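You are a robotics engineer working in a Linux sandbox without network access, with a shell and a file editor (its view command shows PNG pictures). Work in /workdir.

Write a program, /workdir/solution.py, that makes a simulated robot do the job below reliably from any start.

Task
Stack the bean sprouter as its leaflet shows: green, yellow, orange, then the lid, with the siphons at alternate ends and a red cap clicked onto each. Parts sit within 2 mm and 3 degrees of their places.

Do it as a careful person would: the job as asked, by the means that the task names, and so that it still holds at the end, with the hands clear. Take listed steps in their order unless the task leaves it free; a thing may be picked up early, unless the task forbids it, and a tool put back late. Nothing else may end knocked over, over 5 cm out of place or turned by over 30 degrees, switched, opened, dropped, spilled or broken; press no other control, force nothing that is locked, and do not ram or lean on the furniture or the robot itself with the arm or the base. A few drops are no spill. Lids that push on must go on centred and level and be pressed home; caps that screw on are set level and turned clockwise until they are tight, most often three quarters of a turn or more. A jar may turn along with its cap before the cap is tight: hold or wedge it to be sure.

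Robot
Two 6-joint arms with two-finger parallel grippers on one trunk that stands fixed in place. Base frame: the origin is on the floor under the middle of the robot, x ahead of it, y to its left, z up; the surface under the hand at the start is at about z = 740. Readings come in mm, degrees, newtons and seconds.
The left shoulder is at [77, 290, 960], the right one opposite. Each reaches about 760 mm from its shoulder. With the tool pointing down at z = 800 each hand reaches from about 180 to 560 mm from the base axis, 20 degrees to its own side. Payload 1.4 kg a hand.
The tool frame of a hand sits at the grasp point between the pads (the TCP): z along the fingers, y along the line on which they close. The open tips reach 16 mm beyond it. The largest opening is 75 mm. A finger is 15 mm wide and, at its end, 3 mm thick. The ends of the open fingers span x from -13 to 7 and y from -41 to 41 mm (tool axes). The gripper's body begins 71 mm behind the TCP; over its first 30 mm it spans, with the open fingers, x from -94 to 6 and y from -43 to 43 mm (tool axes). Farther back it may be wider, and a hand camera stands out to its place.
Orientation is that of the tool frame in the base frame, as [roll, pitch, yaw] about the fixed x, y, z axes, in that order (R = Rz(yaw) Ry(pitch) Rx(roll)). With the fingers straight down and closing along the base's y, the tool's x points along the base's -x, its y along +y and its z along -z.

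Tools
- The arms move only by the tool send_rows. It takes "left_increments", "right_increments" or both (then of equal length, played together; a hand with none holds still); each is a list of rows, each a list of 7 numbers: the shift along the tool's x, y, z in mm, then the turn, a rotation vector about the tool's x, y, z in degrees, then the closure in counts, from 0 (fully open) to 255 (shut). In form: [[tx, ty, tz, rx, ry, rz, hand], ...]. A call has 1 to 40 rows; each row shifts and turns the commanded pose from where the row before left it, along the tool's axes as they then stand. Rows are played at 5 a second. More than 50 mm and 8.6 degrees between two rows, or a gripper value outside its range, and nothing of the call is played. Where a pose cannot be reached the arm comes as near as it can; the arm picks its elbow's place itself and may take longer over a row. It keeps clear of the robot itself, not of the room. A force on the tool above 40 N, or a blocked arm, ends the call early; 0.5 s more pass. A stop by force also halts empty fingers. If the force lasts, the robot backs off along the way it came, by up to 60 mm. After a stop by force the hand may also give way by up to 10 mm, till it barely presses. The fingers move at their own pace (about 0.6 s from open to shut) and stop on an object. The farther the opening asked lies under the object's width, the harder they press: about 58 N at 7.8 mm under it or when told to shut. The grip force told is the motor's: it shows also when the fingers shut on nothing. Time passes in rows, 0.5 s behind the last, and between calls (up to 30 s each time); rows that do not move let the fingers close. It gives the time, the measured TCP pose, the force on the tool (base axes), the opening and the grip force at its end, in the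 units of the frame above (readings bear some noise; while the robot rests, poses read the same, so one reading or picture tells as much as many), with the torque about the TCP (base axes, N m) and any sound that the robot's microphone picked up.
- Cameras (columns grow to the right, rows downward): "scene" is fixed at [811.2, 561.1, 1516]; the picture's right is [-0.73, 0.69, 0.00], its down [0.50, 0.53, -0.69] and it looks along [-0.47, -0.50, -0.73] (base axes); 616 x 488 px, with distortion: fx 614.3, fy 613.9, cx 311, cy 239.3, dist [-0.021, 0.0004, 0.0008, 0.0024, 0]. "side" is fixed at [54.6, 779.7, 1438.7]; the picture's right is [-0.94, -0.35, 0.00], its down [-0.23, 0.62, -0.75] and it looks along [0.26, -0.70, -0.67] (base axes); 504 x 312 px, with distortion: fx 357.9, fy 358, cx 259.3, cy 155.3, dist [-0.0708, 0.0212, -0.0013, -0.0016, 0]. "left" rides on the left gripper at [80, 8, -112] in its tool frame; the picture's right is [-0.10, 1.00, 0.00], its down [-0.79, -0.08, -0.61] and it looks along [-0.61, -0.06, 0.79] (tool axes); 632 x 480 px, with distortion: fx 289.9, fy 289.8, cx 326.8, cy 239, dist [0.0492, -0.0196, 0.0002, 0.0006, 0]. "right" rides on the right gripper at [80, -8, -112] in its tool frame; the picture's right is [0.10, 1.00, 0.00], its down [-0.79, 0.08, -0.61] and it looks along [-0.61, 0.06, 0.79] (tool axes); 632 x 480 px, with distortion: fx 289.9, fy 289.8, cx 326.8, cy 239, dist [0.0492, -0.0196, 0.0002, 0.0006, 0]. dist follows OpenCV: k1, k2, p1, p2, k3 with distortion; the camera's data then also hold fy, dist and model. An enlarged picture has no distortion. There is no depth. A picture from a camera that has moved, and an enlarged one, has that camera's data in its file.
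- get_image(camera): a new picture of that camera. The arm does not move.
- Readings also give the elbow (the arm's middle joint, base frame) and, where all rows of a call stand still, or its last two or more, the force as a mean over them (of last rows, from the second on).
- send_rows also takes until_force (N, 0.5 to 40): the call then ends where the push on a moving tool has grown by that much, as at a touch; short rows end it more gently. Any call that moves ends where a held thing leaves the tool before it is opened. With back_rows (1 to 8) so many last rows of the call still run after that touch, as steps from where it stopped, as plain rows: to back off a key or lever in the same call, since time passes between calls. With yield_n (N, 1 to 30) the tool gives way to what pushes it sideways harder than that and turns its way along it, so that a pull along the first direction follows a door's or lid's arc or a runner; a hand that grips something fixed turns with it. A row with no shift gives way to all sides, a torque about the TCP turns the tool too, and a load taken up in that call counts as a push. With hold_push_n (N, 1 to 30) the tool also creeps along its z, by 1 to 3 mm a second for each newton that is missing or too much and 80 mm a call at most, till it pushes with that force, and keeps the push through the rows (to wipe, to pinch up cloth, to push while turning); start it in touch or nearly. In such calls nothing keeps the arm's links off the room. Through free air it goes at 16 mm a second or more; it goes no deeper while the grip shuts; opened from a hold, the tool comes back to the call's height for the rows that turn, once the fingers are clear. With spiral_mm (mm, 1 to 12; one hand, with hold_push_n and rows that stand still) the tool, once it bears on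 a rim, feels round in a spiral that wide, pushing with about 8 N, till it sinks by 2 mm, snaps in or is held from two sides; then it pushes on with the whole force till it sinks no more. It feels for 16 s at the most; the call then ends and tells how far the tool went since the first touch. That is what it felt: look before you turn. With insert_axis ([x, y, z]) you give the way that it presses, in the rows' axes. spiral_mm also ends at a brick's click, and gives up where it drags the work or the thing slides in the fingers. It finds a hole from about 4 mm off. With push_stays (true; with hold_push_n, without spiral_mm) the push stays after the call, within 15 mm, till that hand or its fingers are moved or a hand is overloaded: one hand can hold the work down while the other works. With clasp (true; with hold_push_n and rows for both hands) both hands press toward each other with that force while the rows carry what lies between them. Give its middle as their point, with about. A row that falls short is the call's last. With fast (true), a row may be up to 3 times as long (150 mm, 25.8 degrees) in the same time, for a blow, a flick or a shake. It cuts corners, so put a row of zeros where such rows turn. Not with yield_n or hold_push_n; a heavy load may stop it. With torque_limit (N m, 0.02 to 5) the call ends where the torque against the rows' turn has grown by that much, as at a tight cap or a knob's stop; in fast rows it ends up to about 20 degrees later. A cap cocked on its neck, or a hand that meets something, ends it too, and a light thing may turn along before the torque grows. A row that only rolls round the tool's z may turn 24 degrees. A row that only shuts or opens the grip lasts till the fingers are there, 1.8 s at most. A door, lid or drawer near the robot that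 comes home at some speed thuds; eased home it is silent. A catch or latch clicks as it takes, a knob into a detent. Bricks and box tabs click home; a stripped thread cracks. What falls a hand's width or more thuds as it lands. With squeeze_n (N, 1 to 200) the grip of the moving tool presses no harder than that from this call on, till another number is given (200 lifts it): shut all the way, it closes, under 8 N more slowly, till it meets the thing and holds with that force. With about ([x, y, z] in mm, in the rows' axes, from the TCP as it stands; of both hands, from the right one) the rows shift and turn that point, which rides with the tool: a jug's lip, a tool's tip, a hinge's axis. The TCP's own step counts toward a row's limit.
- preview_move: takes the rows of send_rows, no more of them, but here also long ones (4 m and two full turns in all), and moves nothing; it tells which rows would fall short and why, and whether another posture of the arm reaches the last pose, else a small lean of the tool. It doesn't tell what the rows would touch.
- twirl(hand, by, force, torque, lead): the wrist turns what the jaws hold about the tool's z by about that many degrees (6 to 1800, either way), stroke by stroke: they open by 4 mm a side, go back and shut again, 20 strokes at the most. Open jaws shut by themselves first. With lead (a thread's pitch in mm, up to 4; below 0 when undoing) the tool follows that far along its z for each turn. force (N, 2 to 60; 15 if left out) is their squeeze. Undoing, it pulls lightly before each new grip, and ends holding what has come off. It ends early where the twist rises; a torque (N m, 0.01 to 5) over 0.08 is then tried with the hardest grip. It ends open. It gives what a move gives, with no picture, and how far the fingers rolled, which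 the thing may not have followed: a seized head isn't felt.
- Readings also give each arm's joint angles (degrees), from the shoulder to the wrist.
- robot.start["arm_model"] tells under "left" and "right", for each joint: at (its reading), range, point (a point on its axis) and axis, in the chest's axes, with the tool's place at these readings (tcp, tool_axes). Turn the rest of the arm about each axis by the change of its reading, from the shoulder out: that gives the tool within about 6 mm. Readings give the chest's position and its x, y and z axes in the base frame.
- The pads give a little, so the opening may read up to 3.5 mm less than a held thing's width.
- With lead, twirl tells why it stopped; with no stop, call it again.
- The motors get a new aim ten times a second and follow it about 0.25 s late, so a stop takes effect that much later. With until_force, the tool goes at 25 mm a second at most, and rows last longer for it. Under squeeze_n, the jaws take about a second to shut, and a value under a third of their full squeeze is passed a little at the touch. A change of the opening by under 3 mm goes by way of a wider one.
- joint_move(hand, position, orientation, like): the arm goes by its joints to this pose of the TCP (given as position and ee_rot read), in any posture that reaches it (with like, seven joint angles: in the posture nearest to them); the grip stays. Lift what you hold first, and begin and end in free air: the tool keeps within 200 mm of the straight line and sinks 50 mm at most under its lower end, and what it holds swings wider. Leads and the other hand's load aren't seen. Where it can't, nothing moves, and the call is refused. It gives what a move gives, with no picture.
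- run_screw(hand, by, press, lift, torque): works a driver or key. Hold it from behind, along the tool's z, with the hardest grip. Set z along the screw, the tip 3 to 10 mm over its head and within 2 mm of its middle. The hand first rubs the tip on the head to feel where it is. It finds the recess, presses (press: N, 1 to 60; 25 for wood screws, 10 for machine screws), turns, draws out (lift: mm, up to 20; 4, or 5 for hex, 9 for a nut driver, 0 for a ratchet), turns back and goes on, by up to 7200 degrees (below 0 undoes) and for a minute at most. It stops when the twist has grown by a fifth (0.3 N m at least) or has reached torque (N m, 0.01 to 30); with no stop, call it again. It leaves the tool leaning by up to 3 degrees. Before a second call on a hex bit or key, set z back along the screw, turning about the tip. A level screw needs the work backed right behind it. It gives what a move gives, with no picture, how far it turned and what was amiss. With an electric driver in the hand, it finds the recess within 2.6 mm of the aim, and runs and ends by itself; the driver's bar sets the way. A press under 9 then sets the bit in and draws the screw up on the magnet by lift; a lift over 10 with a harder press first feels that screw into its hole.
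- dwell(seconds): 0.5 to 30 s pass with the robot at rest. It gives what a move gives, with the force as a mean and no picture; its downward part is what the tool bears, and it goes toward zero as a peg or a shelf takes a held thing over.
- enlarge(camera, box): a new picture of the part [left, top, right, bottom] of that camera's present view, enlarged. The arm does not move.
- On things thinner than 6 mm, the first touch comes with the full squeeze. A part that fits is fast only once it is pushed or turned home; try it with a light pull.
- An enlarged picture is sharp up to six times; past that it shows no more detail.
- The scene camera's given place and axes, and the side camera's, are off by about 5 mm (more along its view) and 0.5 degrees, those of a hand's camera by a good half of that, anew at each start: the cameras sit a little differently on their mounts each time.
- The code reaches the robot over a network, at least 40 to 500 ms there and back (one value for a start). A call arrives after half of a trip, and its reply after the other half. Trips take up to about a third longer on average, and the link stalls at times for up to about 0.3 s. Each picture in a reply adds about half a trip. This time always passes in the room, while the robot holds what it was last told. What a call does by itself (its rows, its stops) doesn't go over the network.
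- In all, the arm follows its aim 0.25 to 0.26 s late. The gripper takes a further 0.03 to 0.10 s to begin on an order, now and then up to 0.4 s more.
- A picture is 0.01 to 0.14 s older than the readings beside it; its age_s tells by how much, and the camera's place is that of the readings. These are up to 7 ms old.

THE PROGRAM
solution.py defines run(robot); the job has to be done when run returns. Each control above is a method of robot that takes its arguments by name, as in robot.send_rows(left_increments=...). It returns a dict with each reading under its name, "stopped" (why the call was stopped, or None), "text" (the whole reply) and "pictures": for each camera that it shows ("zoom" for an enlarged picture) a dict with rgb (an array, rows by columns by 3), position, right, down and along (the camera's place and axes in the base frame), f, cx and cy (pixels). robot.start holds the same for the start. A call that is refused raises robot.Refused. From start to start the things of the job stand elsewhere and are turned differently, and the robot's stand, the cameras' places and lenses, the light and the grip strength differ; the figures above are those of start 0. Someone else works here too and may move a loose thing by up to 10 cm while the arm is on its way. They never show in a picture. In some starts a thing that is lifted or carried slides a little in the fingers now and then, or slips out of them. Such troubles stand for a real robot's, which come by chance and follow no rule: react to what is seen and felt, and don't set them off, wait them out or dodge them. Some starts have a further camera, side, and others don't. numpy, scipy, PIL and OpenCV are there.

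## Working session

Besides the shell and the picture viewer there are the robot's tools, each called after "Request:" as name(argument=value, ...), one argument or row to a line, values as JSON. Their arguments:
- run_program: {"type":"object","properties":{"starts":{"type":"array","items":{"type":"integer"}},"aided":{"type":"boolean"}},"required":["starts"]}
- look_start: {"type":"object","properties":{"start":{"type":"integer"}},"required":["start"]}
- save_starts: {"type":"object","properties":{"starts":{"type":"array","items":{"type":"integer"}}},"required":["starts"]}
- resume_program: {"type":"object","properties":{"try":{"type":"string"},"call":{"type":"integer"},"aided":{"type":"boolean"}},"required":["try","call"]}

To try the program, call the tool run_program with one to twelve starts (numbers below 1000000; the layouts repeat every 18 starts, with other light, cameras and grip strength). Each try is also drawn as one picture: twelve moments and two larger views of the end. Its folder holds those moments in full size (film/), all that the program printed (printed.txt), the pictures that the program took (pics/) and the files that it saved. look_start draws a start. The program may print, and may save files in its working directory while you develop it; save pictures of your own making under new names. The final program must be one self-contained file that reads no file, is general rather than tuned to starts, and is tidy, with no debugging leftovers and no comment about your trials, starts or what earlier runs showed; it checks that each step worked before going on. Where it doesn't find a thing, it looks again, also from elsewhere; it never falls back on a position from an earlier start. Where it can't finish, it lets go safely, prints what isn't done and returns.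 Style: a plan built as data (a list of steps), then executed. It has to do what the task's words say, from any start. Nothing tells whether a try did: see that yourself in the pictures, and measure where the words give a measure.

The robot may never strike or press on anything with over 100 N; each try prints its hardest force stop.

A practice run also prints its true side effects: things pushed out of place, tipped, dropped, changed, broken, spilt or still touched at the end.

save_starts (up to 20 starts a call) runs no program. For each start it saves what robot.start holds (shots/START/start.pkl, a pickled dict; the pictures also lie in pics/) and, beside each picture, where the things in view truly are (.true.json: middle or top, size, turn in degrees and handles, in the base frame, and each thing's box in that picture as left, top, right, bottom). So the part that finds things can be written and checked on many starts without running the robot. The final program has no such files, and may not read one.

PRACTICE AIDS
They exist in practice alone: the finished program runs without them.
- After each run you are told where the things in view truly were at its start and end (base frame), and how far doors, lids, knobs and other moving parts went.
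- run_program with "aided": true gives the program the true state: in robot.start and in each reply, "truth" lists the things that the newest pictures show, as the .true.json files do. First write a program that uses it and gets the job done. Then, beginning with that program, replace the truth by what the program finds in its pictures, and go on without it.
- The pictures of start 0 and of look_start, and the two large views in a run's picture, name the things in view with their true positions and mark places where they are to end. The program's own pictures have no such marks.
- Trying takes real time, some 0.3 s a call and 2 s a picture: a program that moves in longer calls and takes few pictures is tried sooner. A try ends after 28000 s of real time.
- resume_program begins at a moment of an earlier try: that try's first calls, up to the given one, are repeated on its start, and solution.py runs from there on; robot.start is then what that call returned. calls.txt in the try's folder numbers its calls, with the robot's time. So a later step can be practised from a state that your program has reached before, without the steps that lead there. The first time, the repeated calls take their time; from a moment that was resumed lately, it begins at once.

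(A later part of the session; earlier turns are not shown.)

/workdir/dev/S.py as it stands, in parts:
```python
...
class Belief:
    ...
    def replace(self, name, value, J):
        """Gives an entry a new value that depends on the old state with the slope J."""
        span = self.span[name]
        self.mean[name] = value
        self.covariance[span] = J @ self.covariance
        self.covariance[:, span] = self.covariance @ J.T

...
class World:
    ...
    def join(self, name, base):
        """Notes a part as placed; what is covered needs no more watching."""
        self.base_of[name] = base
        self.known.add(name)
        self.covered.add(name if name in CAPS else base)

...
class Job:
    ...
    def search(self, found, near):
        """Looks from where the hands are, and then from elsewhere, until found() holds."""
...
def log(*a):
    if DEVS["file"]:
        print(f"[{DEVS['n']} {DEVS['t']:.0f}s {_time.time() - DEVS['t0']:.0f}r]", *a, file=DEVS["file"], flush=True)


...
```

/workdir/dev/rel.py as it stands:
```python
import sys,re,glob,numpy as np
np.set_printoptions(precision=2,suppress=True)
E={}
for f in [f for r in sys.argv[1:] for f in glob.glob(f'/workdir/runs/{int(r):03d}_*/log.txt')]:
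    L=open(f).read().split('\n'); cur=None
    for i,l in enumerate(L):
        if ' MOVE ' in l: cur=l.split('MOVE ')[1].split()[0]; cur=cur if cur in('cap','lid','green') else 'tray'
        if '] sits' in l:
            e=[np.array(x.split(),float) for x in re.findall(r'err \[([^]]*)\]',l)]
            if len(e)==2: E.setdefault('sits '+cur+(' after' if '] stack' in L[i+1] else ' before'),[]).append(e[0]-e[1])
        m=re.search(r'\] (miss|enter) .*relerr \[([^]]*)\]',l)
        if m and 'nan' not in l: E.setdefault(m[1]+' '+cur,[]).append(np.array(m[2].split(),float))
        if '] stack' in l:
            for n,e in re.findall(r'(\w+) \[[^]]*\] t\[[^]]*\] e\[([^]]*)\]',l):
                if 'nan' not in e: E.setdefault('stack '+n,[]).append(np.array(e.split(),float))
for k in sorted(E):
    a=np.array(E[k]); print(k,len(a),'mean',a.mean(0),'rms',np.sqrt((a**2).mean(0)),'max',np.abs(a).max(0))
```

```bash
cd /workdir/dev; python3 rel.py 29; W=700 ./sm 29_37 29_25; W=250 ./lg 29_25 | grep ' stack '; W=250 ./lg 29_37 | grep MOVE
```

```text
enter cap 35 mean [-0.08 -0.03  0.25] rms [0.65 0.72 0.59] max [1.8 2.5 1.3]
enter green 18 mean [-0.   -0.18  0.18] rms [0.34 0.41 0.47] max [0.6 0.8 1.1]
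enter lid 34 mean [-0.18 -0.    0.09] rms [0.46 0.59 0.55] max [1.  1.2 1.6]
enter tray 57 mean [-0.12  0.32  0.22] rms [0.52 1.19 0.77] max [1.2 4.2 2.7]
miss cap 58 mean [-0.02 -0.13  0.38] rms [0.57 0.68 0.65] max [1.8 1.9 1.7]
miss green 34 mean [-0.02 -0.15  0.32] rms [0.31 0.44 0.52] max [0.8 1.1 1.1]
miss lid 49 mean [-0.2   0.04  0.35] rms [0.56 0.46 0.56] max [1.1 1.2 1.4]
miss tray 99 mean [-0.33  0.36  0.1 ] rms [0.59 1.44 0.84] max [1.7 6.2 2.6]
sits cap after 35 mean [-0.12 -0.14  0.  ] rms [0.48 0.37 0.02] max [1.1 0.8 0.1]
sits cap before 36 mean [-0.14 -0.16  0.13] rms [0.46 0.41 0.22] max [1.1 1.  0.7]
sits green after 12 mean [-0.07 -0.08  0.  ] rms [0.33 0.29 0.  ] max [0.5 0.7 0. ]
sits green before 12 mean [-0.08 -0.1   0.29] rms [0.32 0.34 0.38] max [0.6 0.7 0.6]
sits lid after 12 mean [-0.23  0.08  0.03] rms [0.49 0.54 0.09] max [0.9 1.  0.3]
sits lid before 12 mean [-0.4   0.02  0.37] rms [0.58 0.63 0.52] max [1.  1.1 1. ]
sits tray after 26 mean [-0.14  0.02  0.  ] rms [0.5  0.42 0.  ] max [1.  0.9 0. ]
sits tray before 26 mean [-0.18  0.07  0.32] rms [0.54 0.35 0.4 ] max [0.9 0.7 0.7]
stack green 85 mean [-0.07 -0.12] rms [0.48 0.29] max [1.  1.1]
stack lid 12 mean [-0.09 -0.19] rms [0.55 0.59] max [0.9 1.2]
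stack orange 36 mean [ 0.02 -0.31] rms [0.48 0.61] max [1.1 1.5]
stack yellow 61 mean [ 0.07 -0.34] rms [0.46 0.57] max [1.3 1.4]
== 29_37
19 MOVE green left cost 1.1 lean 10 (0.7 -0.8) (0 -0.1) E[0.1 -0.3 3.2] S[0.3 0.5 0.4] S[0.3 0 0.2] 
78 MOVE cap 2 right cost 2.9 lean 20 (-0.9 0.2) (-0.3 0) E[-0.1 0.5 7.9] S[0.7 0.1 0.5] S[0.7 0 0.4] 
145 MOVE yellow right cost 1.1 lean 10 (-0.5 0.8) (-0.3 -0.1) E[-0.2 0.3 2.8] S[0.3 0.1 0.3] S[0.2 0 0.3] 
201 MOVE cap 1 right cost 1.6 lean 0 (-0.7 0) E[-0.7 -0.5 8.1] S[0.5 0.1 0.1] S[0.3 0 0.2] 
258 MOVE orange left cost 2.2 lean 20 (-1.2 -1.3) (0.2 0) E[0.6 0.4 3.4] (-1 0.1) (-0.4 -0.1) E[0.4 0.4 4.5] E[0.3 1.3 0.9] (-0.5 -1.1) E[0.4 -2.8 6.2] E[0.9 -2.6 5.3] (-1.3 -1.3) (1.4 -1.1) (-0.8 -0.1) E[0.7 -3.6 6.1] E[1.1 -6.8 5] (-0.8 -2) (-0.1 -0.7) (-1.4 -0.5) E[-2.9 -8.7 5.7] E[-0.6 -7.1 6.3] (-0.4 -2.9) (1.1 0.9) (-0.2 -2) E[1.5 -1.7 6.5] E[1.2 -3 5.3] (-1.7 0.1) (-1.1 -3.1) (-0.3 -0.2) E[-0.8 -7.2 6.5] E[1.5 -4.7 4.9] (-2.1 -7.9) (-1.2 -2.7) (-0.6 -1.8) E[0.1 -4.9 6.7] E[1.4 -4.2 5.4] (-3.5 -11) (1.7 4.6) (0 0.2) 

== 29_25
19 MOVE green left cost 2.3 lean 20 (1.1 1.9) (0.1 0) E[0.1 0 0.9] S[0.2 0.1 0.2] S[0.2 0 0.2] 
76 MOVE cap 3 right cost 1.8 lean 0 (0.8 -0.8) (0 0.4) E[-0.2 0 8.7] S[0.4 0.1 0.2] S[0.4 0 0.2] 
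144 MOVE yellow right cost 1.7 lean 10 (1 -1.3) (-0.2 0) E[0.1 -0.8 2.2] (0.1 -0.9) (-0.9 0.9) (-0.2 -0.7) (0.4 0.5) E[0.3 0 0.4] S[0.5 0.1 0.1] S[0.5 0 0.1] 
229 MOVE cap 2 right cost 4.3 lean 30 (1.4 -1.4) (-0.3 0.5) E[0.8 1.1 9.9] S[0.9 0.1 0.1] S[0.9 0 0] 
310 MOVE yellow right cost 1.8 lean 20 (0.1 0.3) E[0.6 0.2 2.7] (0.1 0.8) (0.1 -0.4) E[0.9 0.1 1.6] (1 -0.1) (-0.3 0.3) E[0 0.6 2.8] S[0.7 0.3 0.1] S[0.6 0 0.1] 
401 MOVE orange left cost 3.6 lean 30 (2.4 0.7) (0.2 1.6) (0.8 -0.4) (0.3 0.8) E[0.7 -0.6 0.4] (-0.8 1.7) (-0.6 0.4) E[-0.5 0 3.2] S[0.6 0.3 0.1] S[0.6 0 0] 
492 MOVE cap 1 right cost 3.1 lean 20 (-0.1 -0.3) E[0.1 -0.2 7.8] S[0.9 0.2 0.2] S[0.9 0.2 0.2] 
557 MOVE lid right cost 2.7 lean 30 (1.6 -1) (0.9 -1.1) (0.5 0.3) E[-1.1 0 5.8] E[-1.1 0.9 0] (1.1 -0.1) E[0.4 0.5 2.5] (1.5 -0.4) (0.6 0.1) E[0.1 0.6 3.9] E[-0.4 0.7 1] (1 -0.5) E[0.3 0.4 1.9] S[0.6 0.6 0.8] S[0.6 0.2 0.2] 

73 stack green [0.2 0] t[0 0] e[0.2 0]
141 stack green [0.4 0] t[0 0] e[0.4 0]
226 stack green [0.2 0.5] t[0 1] e[0.2 -0.5] yellow [0.6 0.7] t[1 1] e[-0.4 -0.3]
307 stack green [0.7 0.1] t[1 0] e[-0.3 0.1] yellow [1.4 0.6] t[2 1] e[-0.6 -0.4]
398 stack green [0.4 0.3] t[1 1] e[-0.6 -0.7] yellow [0.3 0.9] t[0 1] e[0.3 -0.1]
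489 stack green [0.5 0] t[1 0] e[-0.5 0] yellow [0.2 -0.4] t[0 0] e[0.2 -0.4] orange [0.3 -1] t[1 -1] e[-0.7 0]
551 stack green [0.2 0] t[1 0] e[-0.8 0] yellow [0 -0.6] t[0 0] e[0 -0.6] orange [0.3 -1.4] t[1 -1] e[-0.7 -0.4]
680 stack green [0.2 0.2] t[1 1] e[-0.8 -0.8] yellow [0.1 0.8] t[1 1] e[-0.9 -0.2] orange [-0.8 1.2] t[0 2] e[-0.8 -0.8] lid [-0.9 1.8] t[0 3] e[-0.9 -1.2]
19 MOVE green left cost 1.1 base dish grasp [-2.9 53.5 36.6] lean 10 q [28 26 122 28 81 -68] [35 58 55 60 97 47] to [474.9 -39.3 778] off [2.1 -1.7 1.5 -1.8 1.6 0.5]
78 MOVE cap 2 right cost 2.9 base green grasp [-2.1 -3.6 22] lean 20 q [48 36 111 14 86 -11] [30 56 60 44 91 2] to [518.7 -32.6 790.1] off [-0.3 3.3 -3.6 4.8 2.4 -2.6]
145 MOVE yellow right cost 1.1 base green grasp [2.9 53.5 36.6] lean 10 q [-15 37 103 30 88 -11] [25 49 63 58 92 12] to [475.1 -47.1 814.3] off [-0.9 1.8 -2.6 4.8 2.2 -2.5]
201 MOVE cap 1 right cost 1.6 base yellow grasp [-0.4 -1.4 23] lean 0 q [65 49 85 46 90 -10] [28 48 67 65 90 61] to [432 -57.1 826.3] off [-0.9 1.9 -2.6 5 1.8 -2.6]
258 MOVE orange left cost 2.2 base yellow grasp [-73.5 4.1 36] lean 20 q [23 50 81 34 103 38] [46 45 62 55 80 -30] to [471.9 -49.4 850.4] off [2.3 -1.1 0.7 -1.6 1.5 -0.8]
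```

```bash
cd /workdir/dev; W=200 ./lg 29_37 286 345 'xxx' | sed -E 's/ true \[([^]]*)\] (-?[0-9]+) tilt/ T\1 \2 t/' | cut -c1-150 | awk 'NR<150' | grep -v 'fit#' ; W=200 ./lg 29_37 317 340 'xxx' | sed -E 's/ true \[([^]]*)\] (-?[0-9]+) tilt/ T\1 \2 t/; s/ sc [0-9.]+//' | grep -E 'fit#|loosened' | head -70 | cut -c1-140
```

```text
286 rows left 7 [404.6 -47.5 892.8] F [-2.9 2.5 -1.4] gap 2.2 
287 rows left 10 [404.6 -48.6 893.4] F [2.6 -2.1 -0.1] gap 2.2 
291 loosened orange left orange
291 loosened vote 0.09
291 miss [-1.2 -1.3 10 -0.1 -0.1 -0.1] relerr [-0.1 0.1 1]
292 rows left 10 [405.3 -47.2 894.6] F [-2.9 1.9 -2.4] gap 2.2 
296 miss [0.2 0 11.2 0.2 0.2 -0.1] relerr [0 0.5 0.2]
297 rows left 4 [406.2 -47.1 887.1] F [1.7 -1.4 0.2] gap 2.2 
301 enter [0.6 0.4 3.4 0.1 0.1 -0.1] relerr [0.3 1 0.4]
302 rows left 2 [407 -47.7 894.6] F [-1.3 0.7 -2.2] gap 2.2 
303 rows left 10 [404 -47.5 895.9] F [2.5 -1.8 -0.1] gap 2.2 
304 rows left 10 [404.9 -47.6 894] F [4 -3.2 -0.6] gap 2.2 
308 miss [-1 0.1 10.4 0.2 0 -0.1] relerr [-0.2 0.4 0.4]
309 rows left 10 [406.1 -47.6 896.2] F [3.6 -2.7 -0.4] gap 2.2 
310 rows left 9 [406.1 -48.9 896.6] F [2.7 -1 0] gap 2.2 
311 rows left 9 [405.6 -47.8 894.2] F [2.9 -3.1 -1.3] gap 2.2 
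315 miss [-0.4 -0.1 10.3 0.2 0 -0.1] relerr [0.5 1.3 0.3]
316 rows left 3 [406.1 -47.7 887.6] F [1.3 -1.1 -0.2] gap 2.2 
320 enter [0.4 0.4 4.5 0.1 -0.2 -0.1] relerr [0 0 0.5]
321 rows left 1 [405.6 -47.3 884.3] F [3.4 -3 1.1] gap 2.2 
325 enter [0.3 1.3 0.9 0.1 -0.1 -0.2] relerr [-0.2 0.8 0.9]
326 rows left 2 [406.4 -48.6 893.9] F [-0.9 1.3 -2.2] gap 2.2 
327 rows left 10 [404.1 -48.4 895.6] F [4 -3.2 -1] gap 2.2 
328 rows left 10 [405.8 -49.5 896.2] F [3.2 -2.5 -0.5] gap 2.2 
332 miss [-0.5 -1.1 12.4 -0.1 0 0] relerr [0.5 0.4 0.4]
333 rows left 4 [407 -53.1 889.6] F [0.6 -0.1 4.2] gap 2.2 
337 loosened right offsets right yellow
337 loosened yellow right yellow
320 fit#585 left yellow sup 0.87 seen 0.24 sur 0.4 d [0.2 0.4 -0.1 0.1 0 -0.1] T477 -39 836 -167 t 0 err [-4.9 -10.3 0.3]
320 fit#586 left orange sup 0.78 seen 0.43 sur 0.4 d [0.1 0 0 0 0 0] T477 -39 876 13 t 0 err [-4.5 -10.2 0.3]
320 fit#587 right yellow sup 0.85 seen 0.59 sur 1.6 d [0.6 2 1 0 0 0] T477 -39 836 -167 t 0 err [-5 -11.9 1.4]
320 fit#588 right orange sup 0.83 seen 0.63 sur 0.9 d [-0.2 0.6 0.1 0.1 0.1 0.1] T477 -39 876 13 t 0 err [-4.6 -9.8 0.7]
320 fit#589 side yellow sup 0.80 seen 0.50 sur 0.4 d [-0.4 -0.7 0.7 0 0 0] T477 -39 836 -167 t 0 err [-4.4 -9.4 1.1]
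320 fit#590 side orange sup 0.90 seen 0.80 sur 1 d [-0.1 -0.6 -0.1 -0.1 -0.1 0] T477 -39 876 13 t 0 err [-4.7 -10.6 0.7]
320 fit#591 left orange sup 0.86 seen 0.43 sur 0.6 d [-0.5 -1.3 -0.8 -0.3 0.3 -0.4] T477 -39 876 13 t 0 err [-4.8 -11.5 0.1]
320 fit#592 right orange sup 0.84 seen 0.64 sur 0.3 d [-0.1 0.3 -0.1 0.1 0.1 0.2] T477 -39 876 13 t 0 err [-4.7 -10.1 0.8]
320 fit#593 right orange sup 0.86 seen 0.64 sur 0.1 d [-0.2 0.2 0 0.1 0.2 0.2] T477 -39 876 13 t 0 err [-4.8 -10.2 0.9]
320 fit#594 side yellow sup 0.78 seen 0.58 sur 0.4 d [-0.5 -0.9 1 0 0 0.1] T477 -39 836 -167 t 0 err [-4.4 -9.3 1.4]
325 fit#595 left yellow sup 0.88 seen 0.24 sur 0.7 d [0.3 0.1 0.5 0 0 0.1] T477 -39 836 -167 t 0 err [-4.9 -10.5 0.9]
325 fit#596 left orange sup 0.80 seen 0.43 sur 0.1 d [0.1 0 -0.1 0 -0.1 0] T477 -39 872 13 t 0 err [-4.9 -9.7 1.1]
325 fit#597 right yellow sup 0.79 seen 0.57 sur 1 d [0.5 1.5 0.8 0 0 0] T477 -39 836 -167 t 0 err [-4.8 -11.9 1.1]
325 fit#598 right orange sup 0.81 seen 0.63 sur 0.7 d [0.2 0.7 -0.4 0.2 0.1 0] T477 -39 872 13 t 0 err [-4.8 -9.1 0.9]
325 fit#599 side yellow sup 0.80 seen 0.50 sur 1 d [-0.5 -1.1 1.2 0 0.1 0] T477 -39 836 -167 t 0 err [-4.4 -9.4 1.6]
325 fit#600 side orange sup 0.77 seen 0.80 sur 1.1 d [0.3 -0.2 0.2 -0.1 -0.1 0] T477 -39 872 13 t 0 err [-4.9 -9.8 1.4]
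325 fit#601 left orange sup 0.86 seen 0.44 sur 0.6 d [-0.6 -1.4 -0.8 -0.3 0.3 -0.4] T477 -39 872 13 t 0 err [-5.2 -11.3 0.5]
325 fit#602 right yellow sup 0.74 seen 0.57 sur 0.7 d [0.6 1.5 1 0 0 0] T477 -39 836 -167 t 0 err [-5 -12.4 1.4]
325 fit#603 right yellow sup 0.79 seen 0.57 sur 0.4 d [0.6 1.5 1.3 -0.2 0 0] T477 -39 836 -167 t 0 err [-5 -12.4 1.7]
325 fit#604 right orange sup 0.85 seen 0.63 sur 0.3 d [0.2 0.7 -0.4 0.2 0.1 0.1] T477 -39 872 13 t 0 err [-4.9 -9.2 0.8]
325 fit#605 right orange sup 0.84 seen 0.63 sur 0.1 d [0.2 0.7 -0.4 0.2 0.1 0.2] T477 -39 872 13 t 0 err [-4.9 -9.3 0.9]
325 fit#606 side yellow sup 0.77 seen 0.58 sur 0.8 d [-0.9 -1.5 2.4 -0.1 0.2 -0.2] T477 -39 836 -167 t 0 err [-4.2 -9.1 2.8]
325 fit#607 side orange sup 0.82 seen 0.80 sur 0.3 d [-0.1 -0.4 -0.2 -0.1 0 -0.1] T477 -39 872 13 t 0 err [-5 -10.3 1]
325 fit#608 side orange sup 0.81 seen 0.80 sur 0 d [-0.1 -0.4 -0.2 -0.2 0 -0.1] T477 -39 872 13 t 0 err [-5 -10.3 1]
332 fit#609 left yellow sup 0.88 seen 0.30 sur 0.3 d [-0.4 -0.5 -0.1 -0.1 0 0] T477 -39 836 -167 t 0 err [-4.4 -10.2 0.3]
332 fit#610 left orange sup 0.75 seen 0.51 sur 0.2 d [0 -0.1 0 0 0 0] T476 -41 884 13 t 0 err [-4.1 -10.3 1.1]
332 fit#611 right yellow sup 0.87 seen 0.59 sur 1.5 d [0.5 1.3 0.8 0 -0.1 -0.1] T477 -39 836 -167 t 0 err [-4.9 -12.1 1.2]
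332 fit#612 right orange sup 0.76 seen 0.74 sur 0.7 d [0.1 0.4 -0.7 0.1 0.1 0] T476 -41 884 13 t 0 err [-4.1 -9.9 0.5]
332 fit#613 side yellow sup 0.84 seen 0.67 sur 0.4 d [-0.6 -0.9 0.9 0 0 0] T477 -39 836 -167 t 0 err [-4.3 -9.7 1.3]
332 fit#614 side orange sup 0.77 seen 0.89 sur 0.7 d [0.3 0.2 0.2 -0.1 -0.1 0] T476 -41 884 13 t 0 err [-4 -10.1 1]
332 fit#615 left orange sup 0.80 seen 0.51 sur 0.4 d [-0.5 -1 -0.6 -0.2 0.4 -0.4] T476 -41 884 13 t 0 err [-4.4 -11.4 0.2]
332 fit#616 right orange sup 0.77 seen 0.74 sur 0.2 d [0.1 0.5 -0.2 0.1 0.1 0] T476 -41 884 13 t 0 err [-4.1 -9.9 0.5]
332 fit#617 right orange sup 0.79 seen 0.74 sur 0.1 d [0.1 0.5 -0.2 0.1 0.1 0] T476 -41 884 13 t 0 err [-4.1 -9.9 0.5]
332 fit#618 side yellow sup 0.84 seen 0.67 sur 0.5 d [-0.6 -0.9 0.9 0.1 0.1 0.1] T477 -39 836 -167 t 0 err [-4.3 -9.7 1.3]
332 fit#619 side orange sup 0.79 seen 0.89 sur 0.4 d [0.2 0.2 0.2 -0.1 -0.1 -0.1] T476 -41 884 13 t 0 err [-4 -10.2 0.9]
332 fit#620 side orange sup 0.78 seen 0.89 sur 0.1 d [0.3 0.2 0.2 -0.1 -0.1 0] T476 -41 884 13 t 0 err [-4 -10.2 0.9]
337 fit#621 left yellow sup 0.83 seen 0.30 sur 1.8 d [0.5 3 1.5 0.4 0.1 -0.1] T477 -42 837 -167 t 2 err [-4.6 -10.6 0.8]
337 fit#622 left orange sup 0.79 seen 0.43 sur 0.5 d [0.1 0 -0.1 0 0 0] T478 -45 879 13 t 2 err [-5.1 -7.9 -1.9]
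337 fit#623 right yellow sup 0.58 seen 0.59 sur 4 d [0.4 4.1 2.1 -0.1 0 -0.1] T477 -42 837 -167 t 2 err [-4.3 -12.1 1.5]
337 fit#624 right orange sup 0.74 seen 0.72 sur 2.4 d [0 -2.5 2.1 -0.4 0 0.1] T478 -45 879 13 t 2 err [-4.6 -10.1 0.2]
337 fit#625 side yellow sup 0.38 seen 0.59 sur 2.2 d [-0.3 1 -0.4 0 0 0.1] T477 -42 837 -167 t 2 err [-4 -9.1 -1]
337 fit#626 side orange sup 0.70 seen 0.88 sur 5.3 d [-0.5 -2 1.7 -0.1 -0.3 -0.1] T478 -45 879 13 t 2 err [-4.5 -10 0.5]
337 fit#627 left yellow sup 0.63 seen 0.30 sur 1.1 d [-0.1 1.6 0.9 0.4 -0.1 0] T477 -42 837 -167 t 2 err [-4 -9.5 0.2]
337 fit#628 left yellow sup 0.81 seen 0.29 sur 1.6 d [-0.6 -1.1 2.2 -0.9 0.1 0.2] T477 -42 837 -167 t 2 err [-4.1 -7.3 1.6]
337 fit#629 left orange sup 0.84 seen 0.43 sur 0.5 d [-0.7 -1.2 -0.8 -0.2 0.2 -0.4] T478 -45 879 13 t 2 err [-4.6 -9.2 -1.9]
337 fit#630 right yellow sup 0.67 seen 0.50 sur 1.2 d [1 4 0.6 0.2 -0.1 -0.2] T477 -42 837 -167 t 2 err [-4.6 -12.2 0]
337 fit#631 right yellow sup 0.78 seen 0.57 sur 1.2 d [1.1 3.7 1.2 -0.6 -0.4 0.1] T477 -42 837 -167 t 2 err [-4.6 -12.2 0.6]
337 loosened right offsets right yellow
337 loosened yellow right yellow
337 fit#632 left yellow sup 0.58 seen 0.30 sur 1.1 d [0 -3.5 0 0 0 0] T477 -42 837 -167 t 2 err [-3.7 -9.5 -0.6]
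337 fit#633 left orange sup 0.80 seen 0.43 sur 0.3 d [0 0 0 0 0 0] T478 -45 879 13 t 2 err [-4.4 -8 -1.2]
337 fit#634 right yellow sup 0.76 seen 0.59 sur 0.6 d [0.2 0.3 0.3 -0.2 0 0] T477 -42 837 -167 t 2 err [-3.1 -13.3 -0.3]
337 fit#635 right orange sup 0.79 seen 0.75 sur 1.6 d [0.1 -3.5 0 -0.6 -0.3 0.1] T478 -45 879 13 t 2 err [-3.7 -11.1 -1.1]
337 fit#636 side yellow sup 0.75 seen 0.58 sur 1.8 d [0 -0.5 1.8 -0.1 0 -0.1] T477 -42 837 -167 t 2 err [-4.1 -10.3 1.2]
337 fit#637 side orange sup 0.67 seen 0.88 sur 5.5 d [-0.3 -1.5 1.9 0 -0.2 -0.1] T478 -45 879 13 t 2 err [-4.6 -9.8 0.6]
337 loosened vote 0.27
337 fit#638 right orange sup 0.80 seen 0.74 sur 0.3 d [-0.7 -1.3 0.6 -0.2 -0.1 0] T478 -45 879 13 t 2 err [-5 -9.6 -0.7]
337 fit#639 right orange sup 0.80 seen 0.74 sur 0.2 d [-0.7 -1.3 0.6 -0.2 -0.1 0.1] T478 -45 879 13 t 2 err [-5 -9.6 -0.7]
337 fit#640 side yellow sup 0.77 seen 0.58 sur 0.5 d [-1 -1.7 2 -0.1 0.1 0.1] T477 -42 837 -167 t 2 err [-4 -10.1 1.7]
337 fit#641 side orange sup 0.84 seen 0.80 sur 0.7 d [-1 -3.2 1.3 -0.4 -0.2 -0.2] T478 -45 879 13 t 2 err [-4.9 -11.4 0]
337 fit#642 side orange sup 0.84 seen 0.80 sur 0.5 d [-0.9 -3.1 1.3 -0.4 -0.2 -0.2] T478 -45 879 13 t 2 err [-4.9 -11.4 0.1]
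337 loosened left offsets side orange
337 fit#643 left yellow sup 0.83 seen 0.30 sur 0.9 d [-0.7 -0.4 0.3 -0.1 0.1 -0.1] T477 -42 837 -167 t 2 err [-4.1 -11.4 0]
337 fit#644 left orange sup 0.80 seen 0.43 sur 0.2 d [0 0 0 0 0 0] T478 -45 879 13 t 2 err [-5 -11.6 -0.2]
337 fit#645 right yellow sup 0.88 seen 0.42 sur 0.3 d [0 -0.1 0.1 -0.1 0 0] T477 -42 837 -167 t 2 err [-4.6 -11.9 -0.2]
337 fit#646 right orange sup 0.70 seen 0.74 sur 0.9 d [-0.5 -1.1 0.6 0.1 0.1 0] T478 -45 879 13 t 2 err [-5.2 -12.7 0.6]
337 fit#647 side yellow sup 0.77 seen 0.59 sur 0.9 d [-0.9 -1.5 1.6 -0.1 0 0] T477 -42 837 -167 t 2 err [-4 -10.2 1.3]
337 fit#648 side orange sup 0.84 seen 0.80 sur 0.3 d [0 0 0 0 0 0] T478 -45 879 13 t 2 err [-5 -11.6 -0.1]
337 loosened vote 0.18
```

```bash
cd /workdir/dev; W=200 ./lg 29_37 333 450 'xxx' | sed -E 's/ true \[([^]]*)\] (-?[0-9]+) tilt/ T\1 \2 t/' | awk '/fit#/{ if ($4=="yellow") y=$0; if ($4=="orange") o=$0; next} /loosened/{next} / miss | enter /{sub(/.* T/,"",y); sub(/ err.*/,"",y); sub(/.* T/,"",o); sub(/ err.*/,"",o); print $0, " Y",y," O",o; next} {print}' | cut -c1-150; grep -c . ../runs/029_start37/calls.txt; head -3 ../runs/029_start37/calls.txt
```

```text
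333 rows left 4 [407 -53.1 889.6] F [0.6 -0.1 4.2] gap 2.2 
337 enter [0.4 -2.8 6.2 -2 -0.4 -0.3] relerr [-0.3 0.3 0.1]  Y 477 -42 837 -167 t 2  O 478 -45 879 13 t 2
338 rows left 2 [407.6 -54.5 888.1] F [2.1 -2.1 8.5] gap 2.2 
342 enter [0.9 -2.6 5.3 -3 -0.5 -0.5] relerr [0 1.7 0.2]  Y 478 -43 837 -166 t 2  O 479 -47 878 13 t 2
343 rows left 2 [405.5 -52.4 898.5] F [-3.8 3.7 -2.1] gap 2.2 
344 rows left 9 [407.7 -53.5 894] F [4.6 -3.8 2] gap 2.2 
345 rows left 10 [407.1 -54 893.9] F [3.4 -3.7 0.3] gap 2.2 
349 miss [-1.3 -1.3 6.5 1.1 0.1 0] relerr [-0.9 3.4 -2.5]  Y 477 -39 836 -166 t 0  O 477 -45 881 14 t 1
350 rows left 10 [406.9 -51.5 898.4] F [3.4 -2.8 0.2] gap 2.2 
351 rows left 10 [407.6 -53 899.5] F [2.2 -2 -0.5] gap 2.2 
352 rows left 9 [407.5 -53.8 898.3] F [-3.4 3.2 -1.7] gap 2.2 
356 miss [1.4 -1.1 12.4 -0.1 0 0] relerr [-0.6 4.6 -1.6]  Y 477 -39 836 -166 t 0  O 479 -45 886 14 t 0
357 rows left 10 [406.1 -54.2 900.1] F [-0.9 1.2 -1.4] gap 2.2 
358 rows left 9 [406.6 -53.2 897.1] F [1.5 -2.2 -0.1] gap 2.2 
359 rows left 10 [405.8 -53.5 896.5] F [3.3 -3.8 -0.7] gap 2.2 
363 miss [-0.8 -0.1 9.7 0.3 0.2 0.2] relerr [0.2 4.9 -2.3]  Y 477 -39 836 -166 t 0  O 476 -45 884 14 t 1
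364 rows left 3 [407.8 -55.8 891.5] F [3.4 -3.9 3.3] gap 2.2 
368 enter [0.7 -3.6 6.1 -0.7 -0.2 0] relerr [0.2 4.2 -1.9]  Y 477 -39 836 -166 t 0  O 478 -47 880 14 t 1
369 rows left 2 [408.9 -59.6 889.4] F [-0.1 -0.4 4.3] gap 2.2 
373 enter [1.1 -6.8 5 -2 -0.3 -0.4] relerr [0.2 2.5 -0.1]  Y 478 -43 838 -166 t 2  O 480 -52 879 14 t 2
374 rows left 2 [406.2 -56.6 897.5] F [-2.3 2 -1.6] gap 2.2 
375 rows left 10 [406 -52.9 896.8] F [0.1 -0.5 -0.2] gap 2.2 
376 rows left 10 [405.1 -54.2 895.7] F [3.4 -2.7 -0.7] gap 2.2 
377 rows left 10 [405.8 -54.7 896.3] F [0.9 -0.9 -1] gap 2.2 
381 miss [-0.8 -2 9.7 0.2 0 -0.2] relerr [-0.4 4 -2.3]  Y 476 -39 836 -166 t 0  O 476 -46 884 14 t 1
382 rows left 10 [405.8 -53.7 898.5] F [2.6 -2 0.3] gap 2.2 
386 miss [-0.1 -0.7 12.3 0.2 0 0] relerr [-0.1 3.5 -1.7]  Y 476 -39 836 -166 t 0  O 476 -44 886 14 t 1
387 rows left 10 [404.8 -54 897.2] F [3.7 -3.7 -0.5] gap 2.2 
391 miss [-1.4 -0.5 10.4 0.1 0.2 0] relerr [-0.4 4.3 -2.6]  Y 476 -39 836 -166 t 0  O 475 -45 885 14 t 1
392 rows left 3 [406.2 -55.7 891.6] F [1.8 -2 3.3] gap 2.2 
396 enter [-2.9 -8.7 5.7 -0.4 0.1 -0.7] relerr [-1.1 -2.7 -2.3]  Y 477 -40 836 -165 t 0  O 477 -47 880 14 t 0
397 rows left 2 [407.4 -57.9 890.2] F [2.1 -1.8 4.9] gap 2.2 
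401 enter [-0.6 -7.1 6.3 -1.8 -0.4 -0.9] relerr [-0.3 0.6 0.2]  Y 477 -42 837 -165 t 1  O 478 -50 879 14 t 1
402 rows left 2 [405.1 -56.2 898.3] F [-1.8 1.1 -1.8] gap 2.2 
403 rows left 9 [407 -52.3 896.7] F [1.8 -1 0.1] gap 2.2 
404 rows left 10 [406.9 -52.5 895.4] F [3.3 -3.1 -0.6] gap 2.2 
405 rows left 10 [407.5 -54.3 897.4] F [1.8 -1.5 0.5] gap 2.2 
406 rows left 10 [406.6 -53.1 896] F [2.2 -2.1 -0.4] gap 2.2 
410 miss [-0.4 -2.9 11.2 0.6 0.3 -0.4] relerr [-0.8 0.1 0.2]  Y 476 -39 836 -165 t 0  O 477 -43 883 15 t 1
411 rows left 10 [406.4 -52 897] F [1.9 -2.8 -0.5] gap 2.2 
412 rows left 9 [406.7 -51.6 895.2] F [2.2 -3 0.1] gap 2.2 
416 miss [1.1 0.9 10.4 0.8 0 0] relerr [-0.3 2.3 -0.6]  Y 476 -39 836 -165 t 0  O 477 -41 883 15 t 0
417 rows left 10 [406.3 -53.3 895.6] F [-0.3 -0.7 -0.8] gap 2.2 
421 miss [-0.2 -2 11.8 -0.2 -0.1 0] relerr [0 1.6 -0.2]  Y 476 -39 836 -165 t 0  O 476 -43 884 15 t 0
422 rows left 4 [408.3 -56.9 889.4] F [2.2 -1.8 4.7] gap 2.2 
426 enter [1.5 -1.7 6.5 -2.2 -0.2 -0.4] relerr [0.5 3.8 2.4]  Y 477 -43 838 -165 t 2  O 478 -48 878 15 t 2
427 rows left 2 [407.9 -57.8 888.2] F [1.8 -1.7 9.1] gap 2.2 
431 enter [1.2 -3 5.3 -3 -0.4 -0.5] relerr [-0.4 2.5 1.3]  Y 477 -43 838 -165 t 2  O 479 -48 878 15 t 2
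432 rows left 2 [406.4 -55.9 897.3] F [-2.3 2.6 -1.4] gap 2.2 
433 rows left 9 [406.3 -55 893.9] F [-2.7 1.5 -2.5] gap 2.2 
434 rows left 10 [406.9 -56.9 894.6] F [3.1 -3.3 0.1] gap 2.2 
435 rows left 10 [405.8 -56.5 896] F [3.1 -3 -0.2] gap 2.2 
436 rows left 10 [405.7 -56.8 895.2] F [4.6 -4.2 0.6] gap 2.2 
440 miss [-1.7 0.1 7.9 0.3 0.4 0] relerr [-1.5 4.5 -2.1]  Y 476 -40 836 -165 t 0  O 476 -46 882 16 t 1
441 rows left 10 [407.4 -56.2 898.2] F [2.8 -1.8 -0.4] gap 2.2 
442 rows left 10 [406.6 -57.2 897.9] F [2.7 -3.2 -1.3] gap 2.2 
446 miss [-1.1 -3.1 12.7 -0.6 -0.1 -0.2] relerr [-0.4 1.8 -0.4]  Y 476 -40 836 -165 t 0  O 476 -46 885 15 t 1
447 rows left 9 [406.2 -54.9 897.5] F [2.9 -2.8 -0.2] gap 2.2 
448 rows left 10 [406.9 -55.4 896.7] F [3 -3 0.2] gap 2.2 
515
1 0.8 s get_image
2 1.3 s get_image
3 1.7 s get_image
```

```bash
cd /workdir/dev; for n in 349 363; do W=200 ./lg 29_37 $n $n 'xxx' | sed -E 's/ true \[([^]]*)\] (-?[0-9]+) tilt [0-9]+//; s/ sc [0-9.]+//' | grep -E 'fit#|loosened' | head -50 | cut -c1-140; done
```

```text
349 fit#671 left yellow sup 0.68 seen 0.28 sur 1.8 d [-0.4 -4.4 -2.3 -0.6 -0.1 0.2] err [-4.8 -12.7 -1.2]
349 fit#672 left orange sup 0.83 seen 0.51 sur 0.3 d [0.1 -0.1 -0.1 0 -0.1 0] err [-4.1 -15.8 4.3]
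349 fit#673 right yellow sup 0.33 seen 0.50 sur 1.6 d [1.5 2.5 1.9 0.1 0 0] err [-5.3 -19.5 2.9]
349 fit#674 right orange sup 0.67 seen 0.76 sur 5.1 d [0.9 5.4 -4.5 0.6 0.1 -0.1] err [-4.4 -10.4 -0.1]
349 fit#675 side yellow sup 0.29 seen 0.68 sur 1.9 d [-5.2 -8.4 7.5 0 -0.1 0] err [-1.1 -7.5 8.6]
349 fit#676 side orange sup 0.40 seen 0.88 sur 8.3 d [-2 -0.3 -7.3 0.2 0.4 -0.3] err [-5.9 -16.4 -2.9]
349 fit#677 left yellow sup 0.68 seen 0.29 sur 0.7 d [0.2 0.7 -1.1 0.1 0 -0.1] err [-4.4 -17.4 -0.1]
349 fit#678 left yellow sup 0.89 seen 0.29 sur 1 d [0.1 1.3 -0.6 0.8 0.1 0] err [-4.4 -17.8 0.5]
349 fit#679 left orange sup 0.84 seen 0.51 sur 0.4 d [-0.5 -0.8 -0.6 -0.1 0.3 -0.4] err [-4.4 -16.5 3.8]
349 fit#680 right yellow sup 0.84 seen 0.42 sur 0.9 d [0.1 -3.9 0.1 -0.1 0.1 0.3] err [-5.4 -13 1.2]
349 fit#681 right yellow sup 0.90 seen 0.42 sur 0.9 d [0 -3.7 -0.3 0.5 0.2 0.2] err [-5.3 -13 0.8]
349 loosened right offsets right yellow
349 fit#682 left yellow sup 0.69 seen 0.28 sur 0.4 d [0 0.1 -0.2 0 0.1 0] err [-4.4 -16.9 0.8]
349 fit#683 left orange sup 0.83 seen 0.51 sur 0.2 d [0.1 -0.1 -0.1 0 0 0] err [-4.1 -15.7 4.4]
349 fit#684 right yellow sup 0.79 seen 0.50 sur 0.7 d [-0.4 -0.6 -0.6 0.2 0 0] err [-4.2 -16.2 0.5]
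349 fit#685 right orange sup 0.72 seen 0.77 sur 3.6 d [1 2 -4.9 0.7 0.3 -0.2] err [-3.4 -13.7 -0.4]
349 fit#686 side yellow sup 0.28 seen 0.69 sur 2.3 d [-5.5 -8.7 7.8 -0.1 -0.2 0] err [-1 -7.2 8.9]
349 fit#687 side orange sup 0.17 seen 0.79 sur 6.4 d [-1 -1.3 -2.3 -0.2 0.2 -0.1] err [-5.4 -18.1 -0.5]
349 loosened vote 0.18
349 fit#688 right orange sup 0.80 seen 0.72 sur 0.5 d [0.9 1.9 -1.1 0.4 0.2 0.1] err [-4.1 -14.8 0.7]
349 fit#689 right orange sup 0.80 seen 0.72 sur 0.4 d [0.8 1.8 -1 0.4 0.2 0.2] err [-4.2 -14.9 0.8]
349 fit#690 side yellow sup 0.84 seen 0.69 sur 1.4 d [-1.5 -7 -0.2 0.3 0.2 0.3] err [-4.7 -9.6 1]
349 loosened yellow side yellow
349 fit#691 left yellow sup 0.50 seen 0.24 sur 0.7 d [0.4 -0.1 0.3 0 0 0.1] err [-5.1 -9.5 1.4]
349 fit#692 left orange sup 0.84 seen 0.51 sur 0.3 d [0.1 -0.1 -0.1 0 0 0] err [-4.6 -16.8 1.7]
349 fit#693 right yellow sup 0.01 seen 0.41 sur 4 d [1.6 2.4 0.9 0.1 0 -0.1] err [-5.7 -12.2 2]
349 fit#694 right orange sup 0.76 seen 0.72 sur 1.4 d [1 1.9 -1.2 0.2 0.1 0] err [-4.1 -14.8 0.6]
349 fit#695 side yellow sup 0.83 seen 0.69 sur 0.4 d [0.1 0.2 -0.1 0.1 0.1 0] err [-4.7 -9.7 1]
349 fit#696 side orange sup 0.13 seen 0.79 sur 5.8 d [-2.3 -3.6 -3.9 -0.1 0.1 -0.1] err [-6.2 -20.6 -2.1]
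349 loosened vote -0.17
349 fit#697 side orange sup 0.67 seen 0.90 sur 1.1 d [1.2 6.1 -1.4 0.9 0 0.3] err [-4.7 -10.8 0.4]
349 fit#698 side orange sup 0.68 seen 0.90 sur 0.9 d [1.2 6.1 -1.4 0.8 0 0.4] err [-4.7 -10.8 0.4]
349 loosened left offsets side orange
349 loosened orange side orange
349 fit#699 left yellow sup 0.69 seen 0.28 sur 1.6 d [0.2 -5.1 -1.4 -0.8 -0.1 0.1] err [-5.8 -12.2 -0.2]
349 fit#700 left orange sup 0.69 seen 0.47 sur 4.8 d [1.7 2.5 6.6 0.6 -0.2 0.1] err [-4.4 -10.9 5.1]
349 fit#701 right yellow sup 0.84 seen 0.42 sur 0.5 d [0.3 0.6 0.4 0.1 0 0] err [-4.7 -17.4 1.4]
349 fit#702 right orange sup 0.56 seen 0.68 sur 3.3 d [-1.4 -3.3 3.2 -0.3 0.2 0] err [-6 -16.9 1.8]
349 fit#703 side yellow sup 0.28 seen 0.69 sur 2.5 d [-4 -6.2 5.5 -0.1 -0.2 0] err [-2 -9.9 6.5]
349 fit#704 side orange sup 0.66 seen 0.89 sur 1.1 d [1.2 2.1 1.6 -0.1 -0.1 0] err [-4.7 -11.1 0.3]
349 loosened vote 0.03
363 fit#733 left yellow sup 0.99 seen 0.20 sur 0.3 d [-0.3 -0.1 0.3 -0.1 0.1 0] err [-4.6 -16.7 1.4]
363 fit#734 left orange sup 0.69 seen 0.47 sur 0.7 d [0.2 -0.2 -0.2 0.2 0.1 0] err [-4.6 -11.6 -1.2]
363 fit#735 right yellow sup 0.81 seen 0.50 sur 0.6 d [0.1 -0.1 0.1 0.1 0 0] err [-4.9 -16.8 1.2]
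363 fit#736 right orange sup 0.86 seen 0.69 sur 2 d [-0.3 -2.3 0.6 -0.3 -0.1 0] err [-4.6 -13.7 -0.4]
363 fit#737 side yellow sup 0.34 seen 0.69 sur 2.9 d [-6.5 -10.1 9.1 0 -0.2 0] err [-0.7 -5.6 10.2]
363 fit#738 side orange sup 0.75 seen 0.89 sur 2.8 d [0.1 1.6 1.2 0 -0.1 0] err [-4.4 -10.4 -0.1]
363 fit#739 left orange sup 0.66 seen 0.50 sur 1.7 d [-1.4 -2.9 -1.6 -0.5 0.8 -1] err [-5.3 -14.8 -2.8]
363 fit#740 right yellow sup 0.81 seen 0.50 sur 0.5 d [0 -0.3 -0.3 0.2 0.1 0.1] err [-5.1 -16.5 0.8]
363 fit#741 right yellow sup 0.86 seen 0.50 sur 0.6 d [0 -0.1 -0.4 0.5 0.2 0] err [-5.1 -16.5 0.7]
363 fit#742 side yellow sup 0.83 seen 0.68 sur 1.2 d [-1.9 -6.8 0 0.2 0.1 0.2] err [-4.6 -9.7 1.1]
363 loosened yellow side yellow
363 fit#743 left yellow sup 0.33 seen 0.23 sur 0.9 d [0.5 -0.2 0.4 0 0 0.1] err [-5.1 -9.7 1.5]
363 fit#744 left orange sup 0.68 seen 0.48 sur 0.6 d [0.1 -0.2 -0.2 0.1 0 0] err [-4.6 -12.1 -1.4]
363 fit#745 right yellow sup 0.29 seen 0.49 sur 5 d [2.2 4.9 1.7 -0.2 -0.2 -0.6] err [-5.6 -15.1 2.7]
363 fit#746 right orange sup 0.85 seen 0.70 sur 1.4 d [-0.7 -1.6 0.9 -0.1 0 0] err [-5.1 -13.6 -0.3]
363 fit#747 side yellow sup 0.83 seen 0.68 sur 0.4 d [0 0 0.1 0.1 0 0] err [-4.6 -9.7 1.2]
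363 fit#748 side orange sup 0.76 seen 0.89 sur 1.7 d [0.5 1.4 1.1 0 -0.1 0] err [-4.5 -10.5 -0.1]
363 loosened vote -0.14
363 fit#749 side orange sup 0.76 seen 0.89 sur 0.5 d [0.5 1.7 1.4 0 0 -0.1] err [-4.6 -10.1 0.2]
363 fit#750 side orange sup 0.77 seen 0.89 sur 0.5 d [0.5 1.6 1.3 0 0 -0.1] err [-4.7 -10.2 0.1]
```

```bash
cd /workdir/dev; cat > push.py <<'EOF'
import re,sys,glob,numpy as np
from numpy.linalg import norm
num=lambda s:np.array([float(x) for x in s.split()])
R=[]
for r in sys.argv[1:]:
  for d in sorted(glob.glob(f'/workdir/runs/{int(r):03d}_*')):
    prev={};E=[];mv=None;lean=0
    for l in open(d+'/log.txt'):
        if ' MOVE ' in l: mv=l.split('MOVE ')[1].split()[0]; lean=re.search(r'lean (\d+)',l)[1]
        m=re.search(r'\] enter \[([^]]*)\]',l)
        if m: E.append(num(m[1])[:3])
        if '] stack ' in l:
            cur={n:num(a) for n,a in re.findall(r'(green|yellow|orange|lid) \[([^]]*)\]',l)}
            if prev and E:
                top=list(prev)[-1]
                if mv!=top: R.append((d.split('/')[-1].replace('start',''),mv,lean,norm(cur[top]-prev[top]),np.array(E)))
            prev=cur;E=[]
for kind in ('cap','box'):
    S=[r for r in R if (r[1]=='cap')==(kind=='cap')]
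    print(kind,len(S),np.percentile([r[3] for r in S],[50,75,90,97]).round(2))
    for n in (1,2,3):
        T=[r[3] for r in S if min(len(r[4]),3)==n]
        if T: print('  n',n,len(T),np.percentile(T,[50,90,100]).round(2))
    for r in sorted(S,key=lambda r:-r[3])[:9]: print('  ',r[0],r[1],r[2],round(r[3],1),' '.join(str(e.tolist()).replace(',','') for e in r[4])[:130])
EOF
python3 push.py 27 28 29
```

```text
cap 79 [0.4  0.59 1.15 1.47]
  n 1 77 [0.36 1.17 2.35]
  n 2 2 [0.6  0.66 0.67]
   029_35 cap 0 2.4 [0.9 0.4 9.3]
   027_4 cap 10 2.2 [0.3 0.3 7.9]
   029_42 cap 30 1.5 [-0.1 -0.4 8.3]
   028_34 cap 10 1.4 [-0.5 0.1 7.2]
   027_3 cap 10 1.4 [-0.4 0.6 8.7]
   028_29 cap 20 1.3 [-0.1 -0.2 9.0]
   029_42 cap 20 1.2 [0.3 -0.2 8.0]
   029_43 cap 30 1.2 [-0.8 1.1 8.4]
   029_39 cap 10 1.1 [-0.6 -0.1 8.2]
box 79 [0.5  0.78 1.34 2.06]
  n 1 31 [0.32 0.71 0.95]
  n 2 29 [0.51 1.16 1.57]
  n 3 19 [0.85 2.39 3.83]
   028_32 lid 10 3.8 [-0.6 0.4 2.6] [-0.7 -0.3 3.2] [-0.8 0.2 2.1] [-0.9 -0.4 3.2] [-1.1 0.0 2.7] [1.2 0.0 4.3] [1.7 0.2 3.7] [0.4 1.0 1.6]
   029_25 lid 30 2.8 [-1.1 -0.0 5.8] [-1.1 0.9 0.0] [0.4 0.5 2.5] [0.1 0.6 3.9] [-0.4 0.7 1.0] [0.3 0.4 1.9]
   028_24 lid 30 2.3 [-0.4 0.4 4.4] [-0.8 -1.5 0.6] [0.4 2.2 7.7] [-0.6 -1.2 0.9] [0.6 -0.2 2.6]
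   029_39 lid 20 1.6 [-0.1 -0.8 3.6] [-0.2 -1.0 2.9] [0.0 0.5 1.8]
   029_41 lid 10 1.6 [0.8 0.3 2.2] [0.6 0.2 1.0] [-0.0 -0.8 3.0] [0.4 0.8 2.1] [-0.7 -0.5 3.8] [-0.3 -0.7 2.2]
   027_1 lid 20 1.6 [0.0 -0.9 2.7] [-0.3 -0.4 1.3]
   029_38 orange 30 1.5 [-1.0 0.6 4.6] [-1.0 0.4 2.1] [-0.3 -0.6 4.2] [-0.5 -0.5 3.1] [0.2 0.3 1.7]
   029_40 lid 30 1.5 [-0.7 -0.1 0.7] [-0.5 0.5 0.7] [0.5 -0.4 0.8]
   029_25 orange 30 1.3 [0.7 -0.6 0.4] [-0.5 -0.0 3.2]
```

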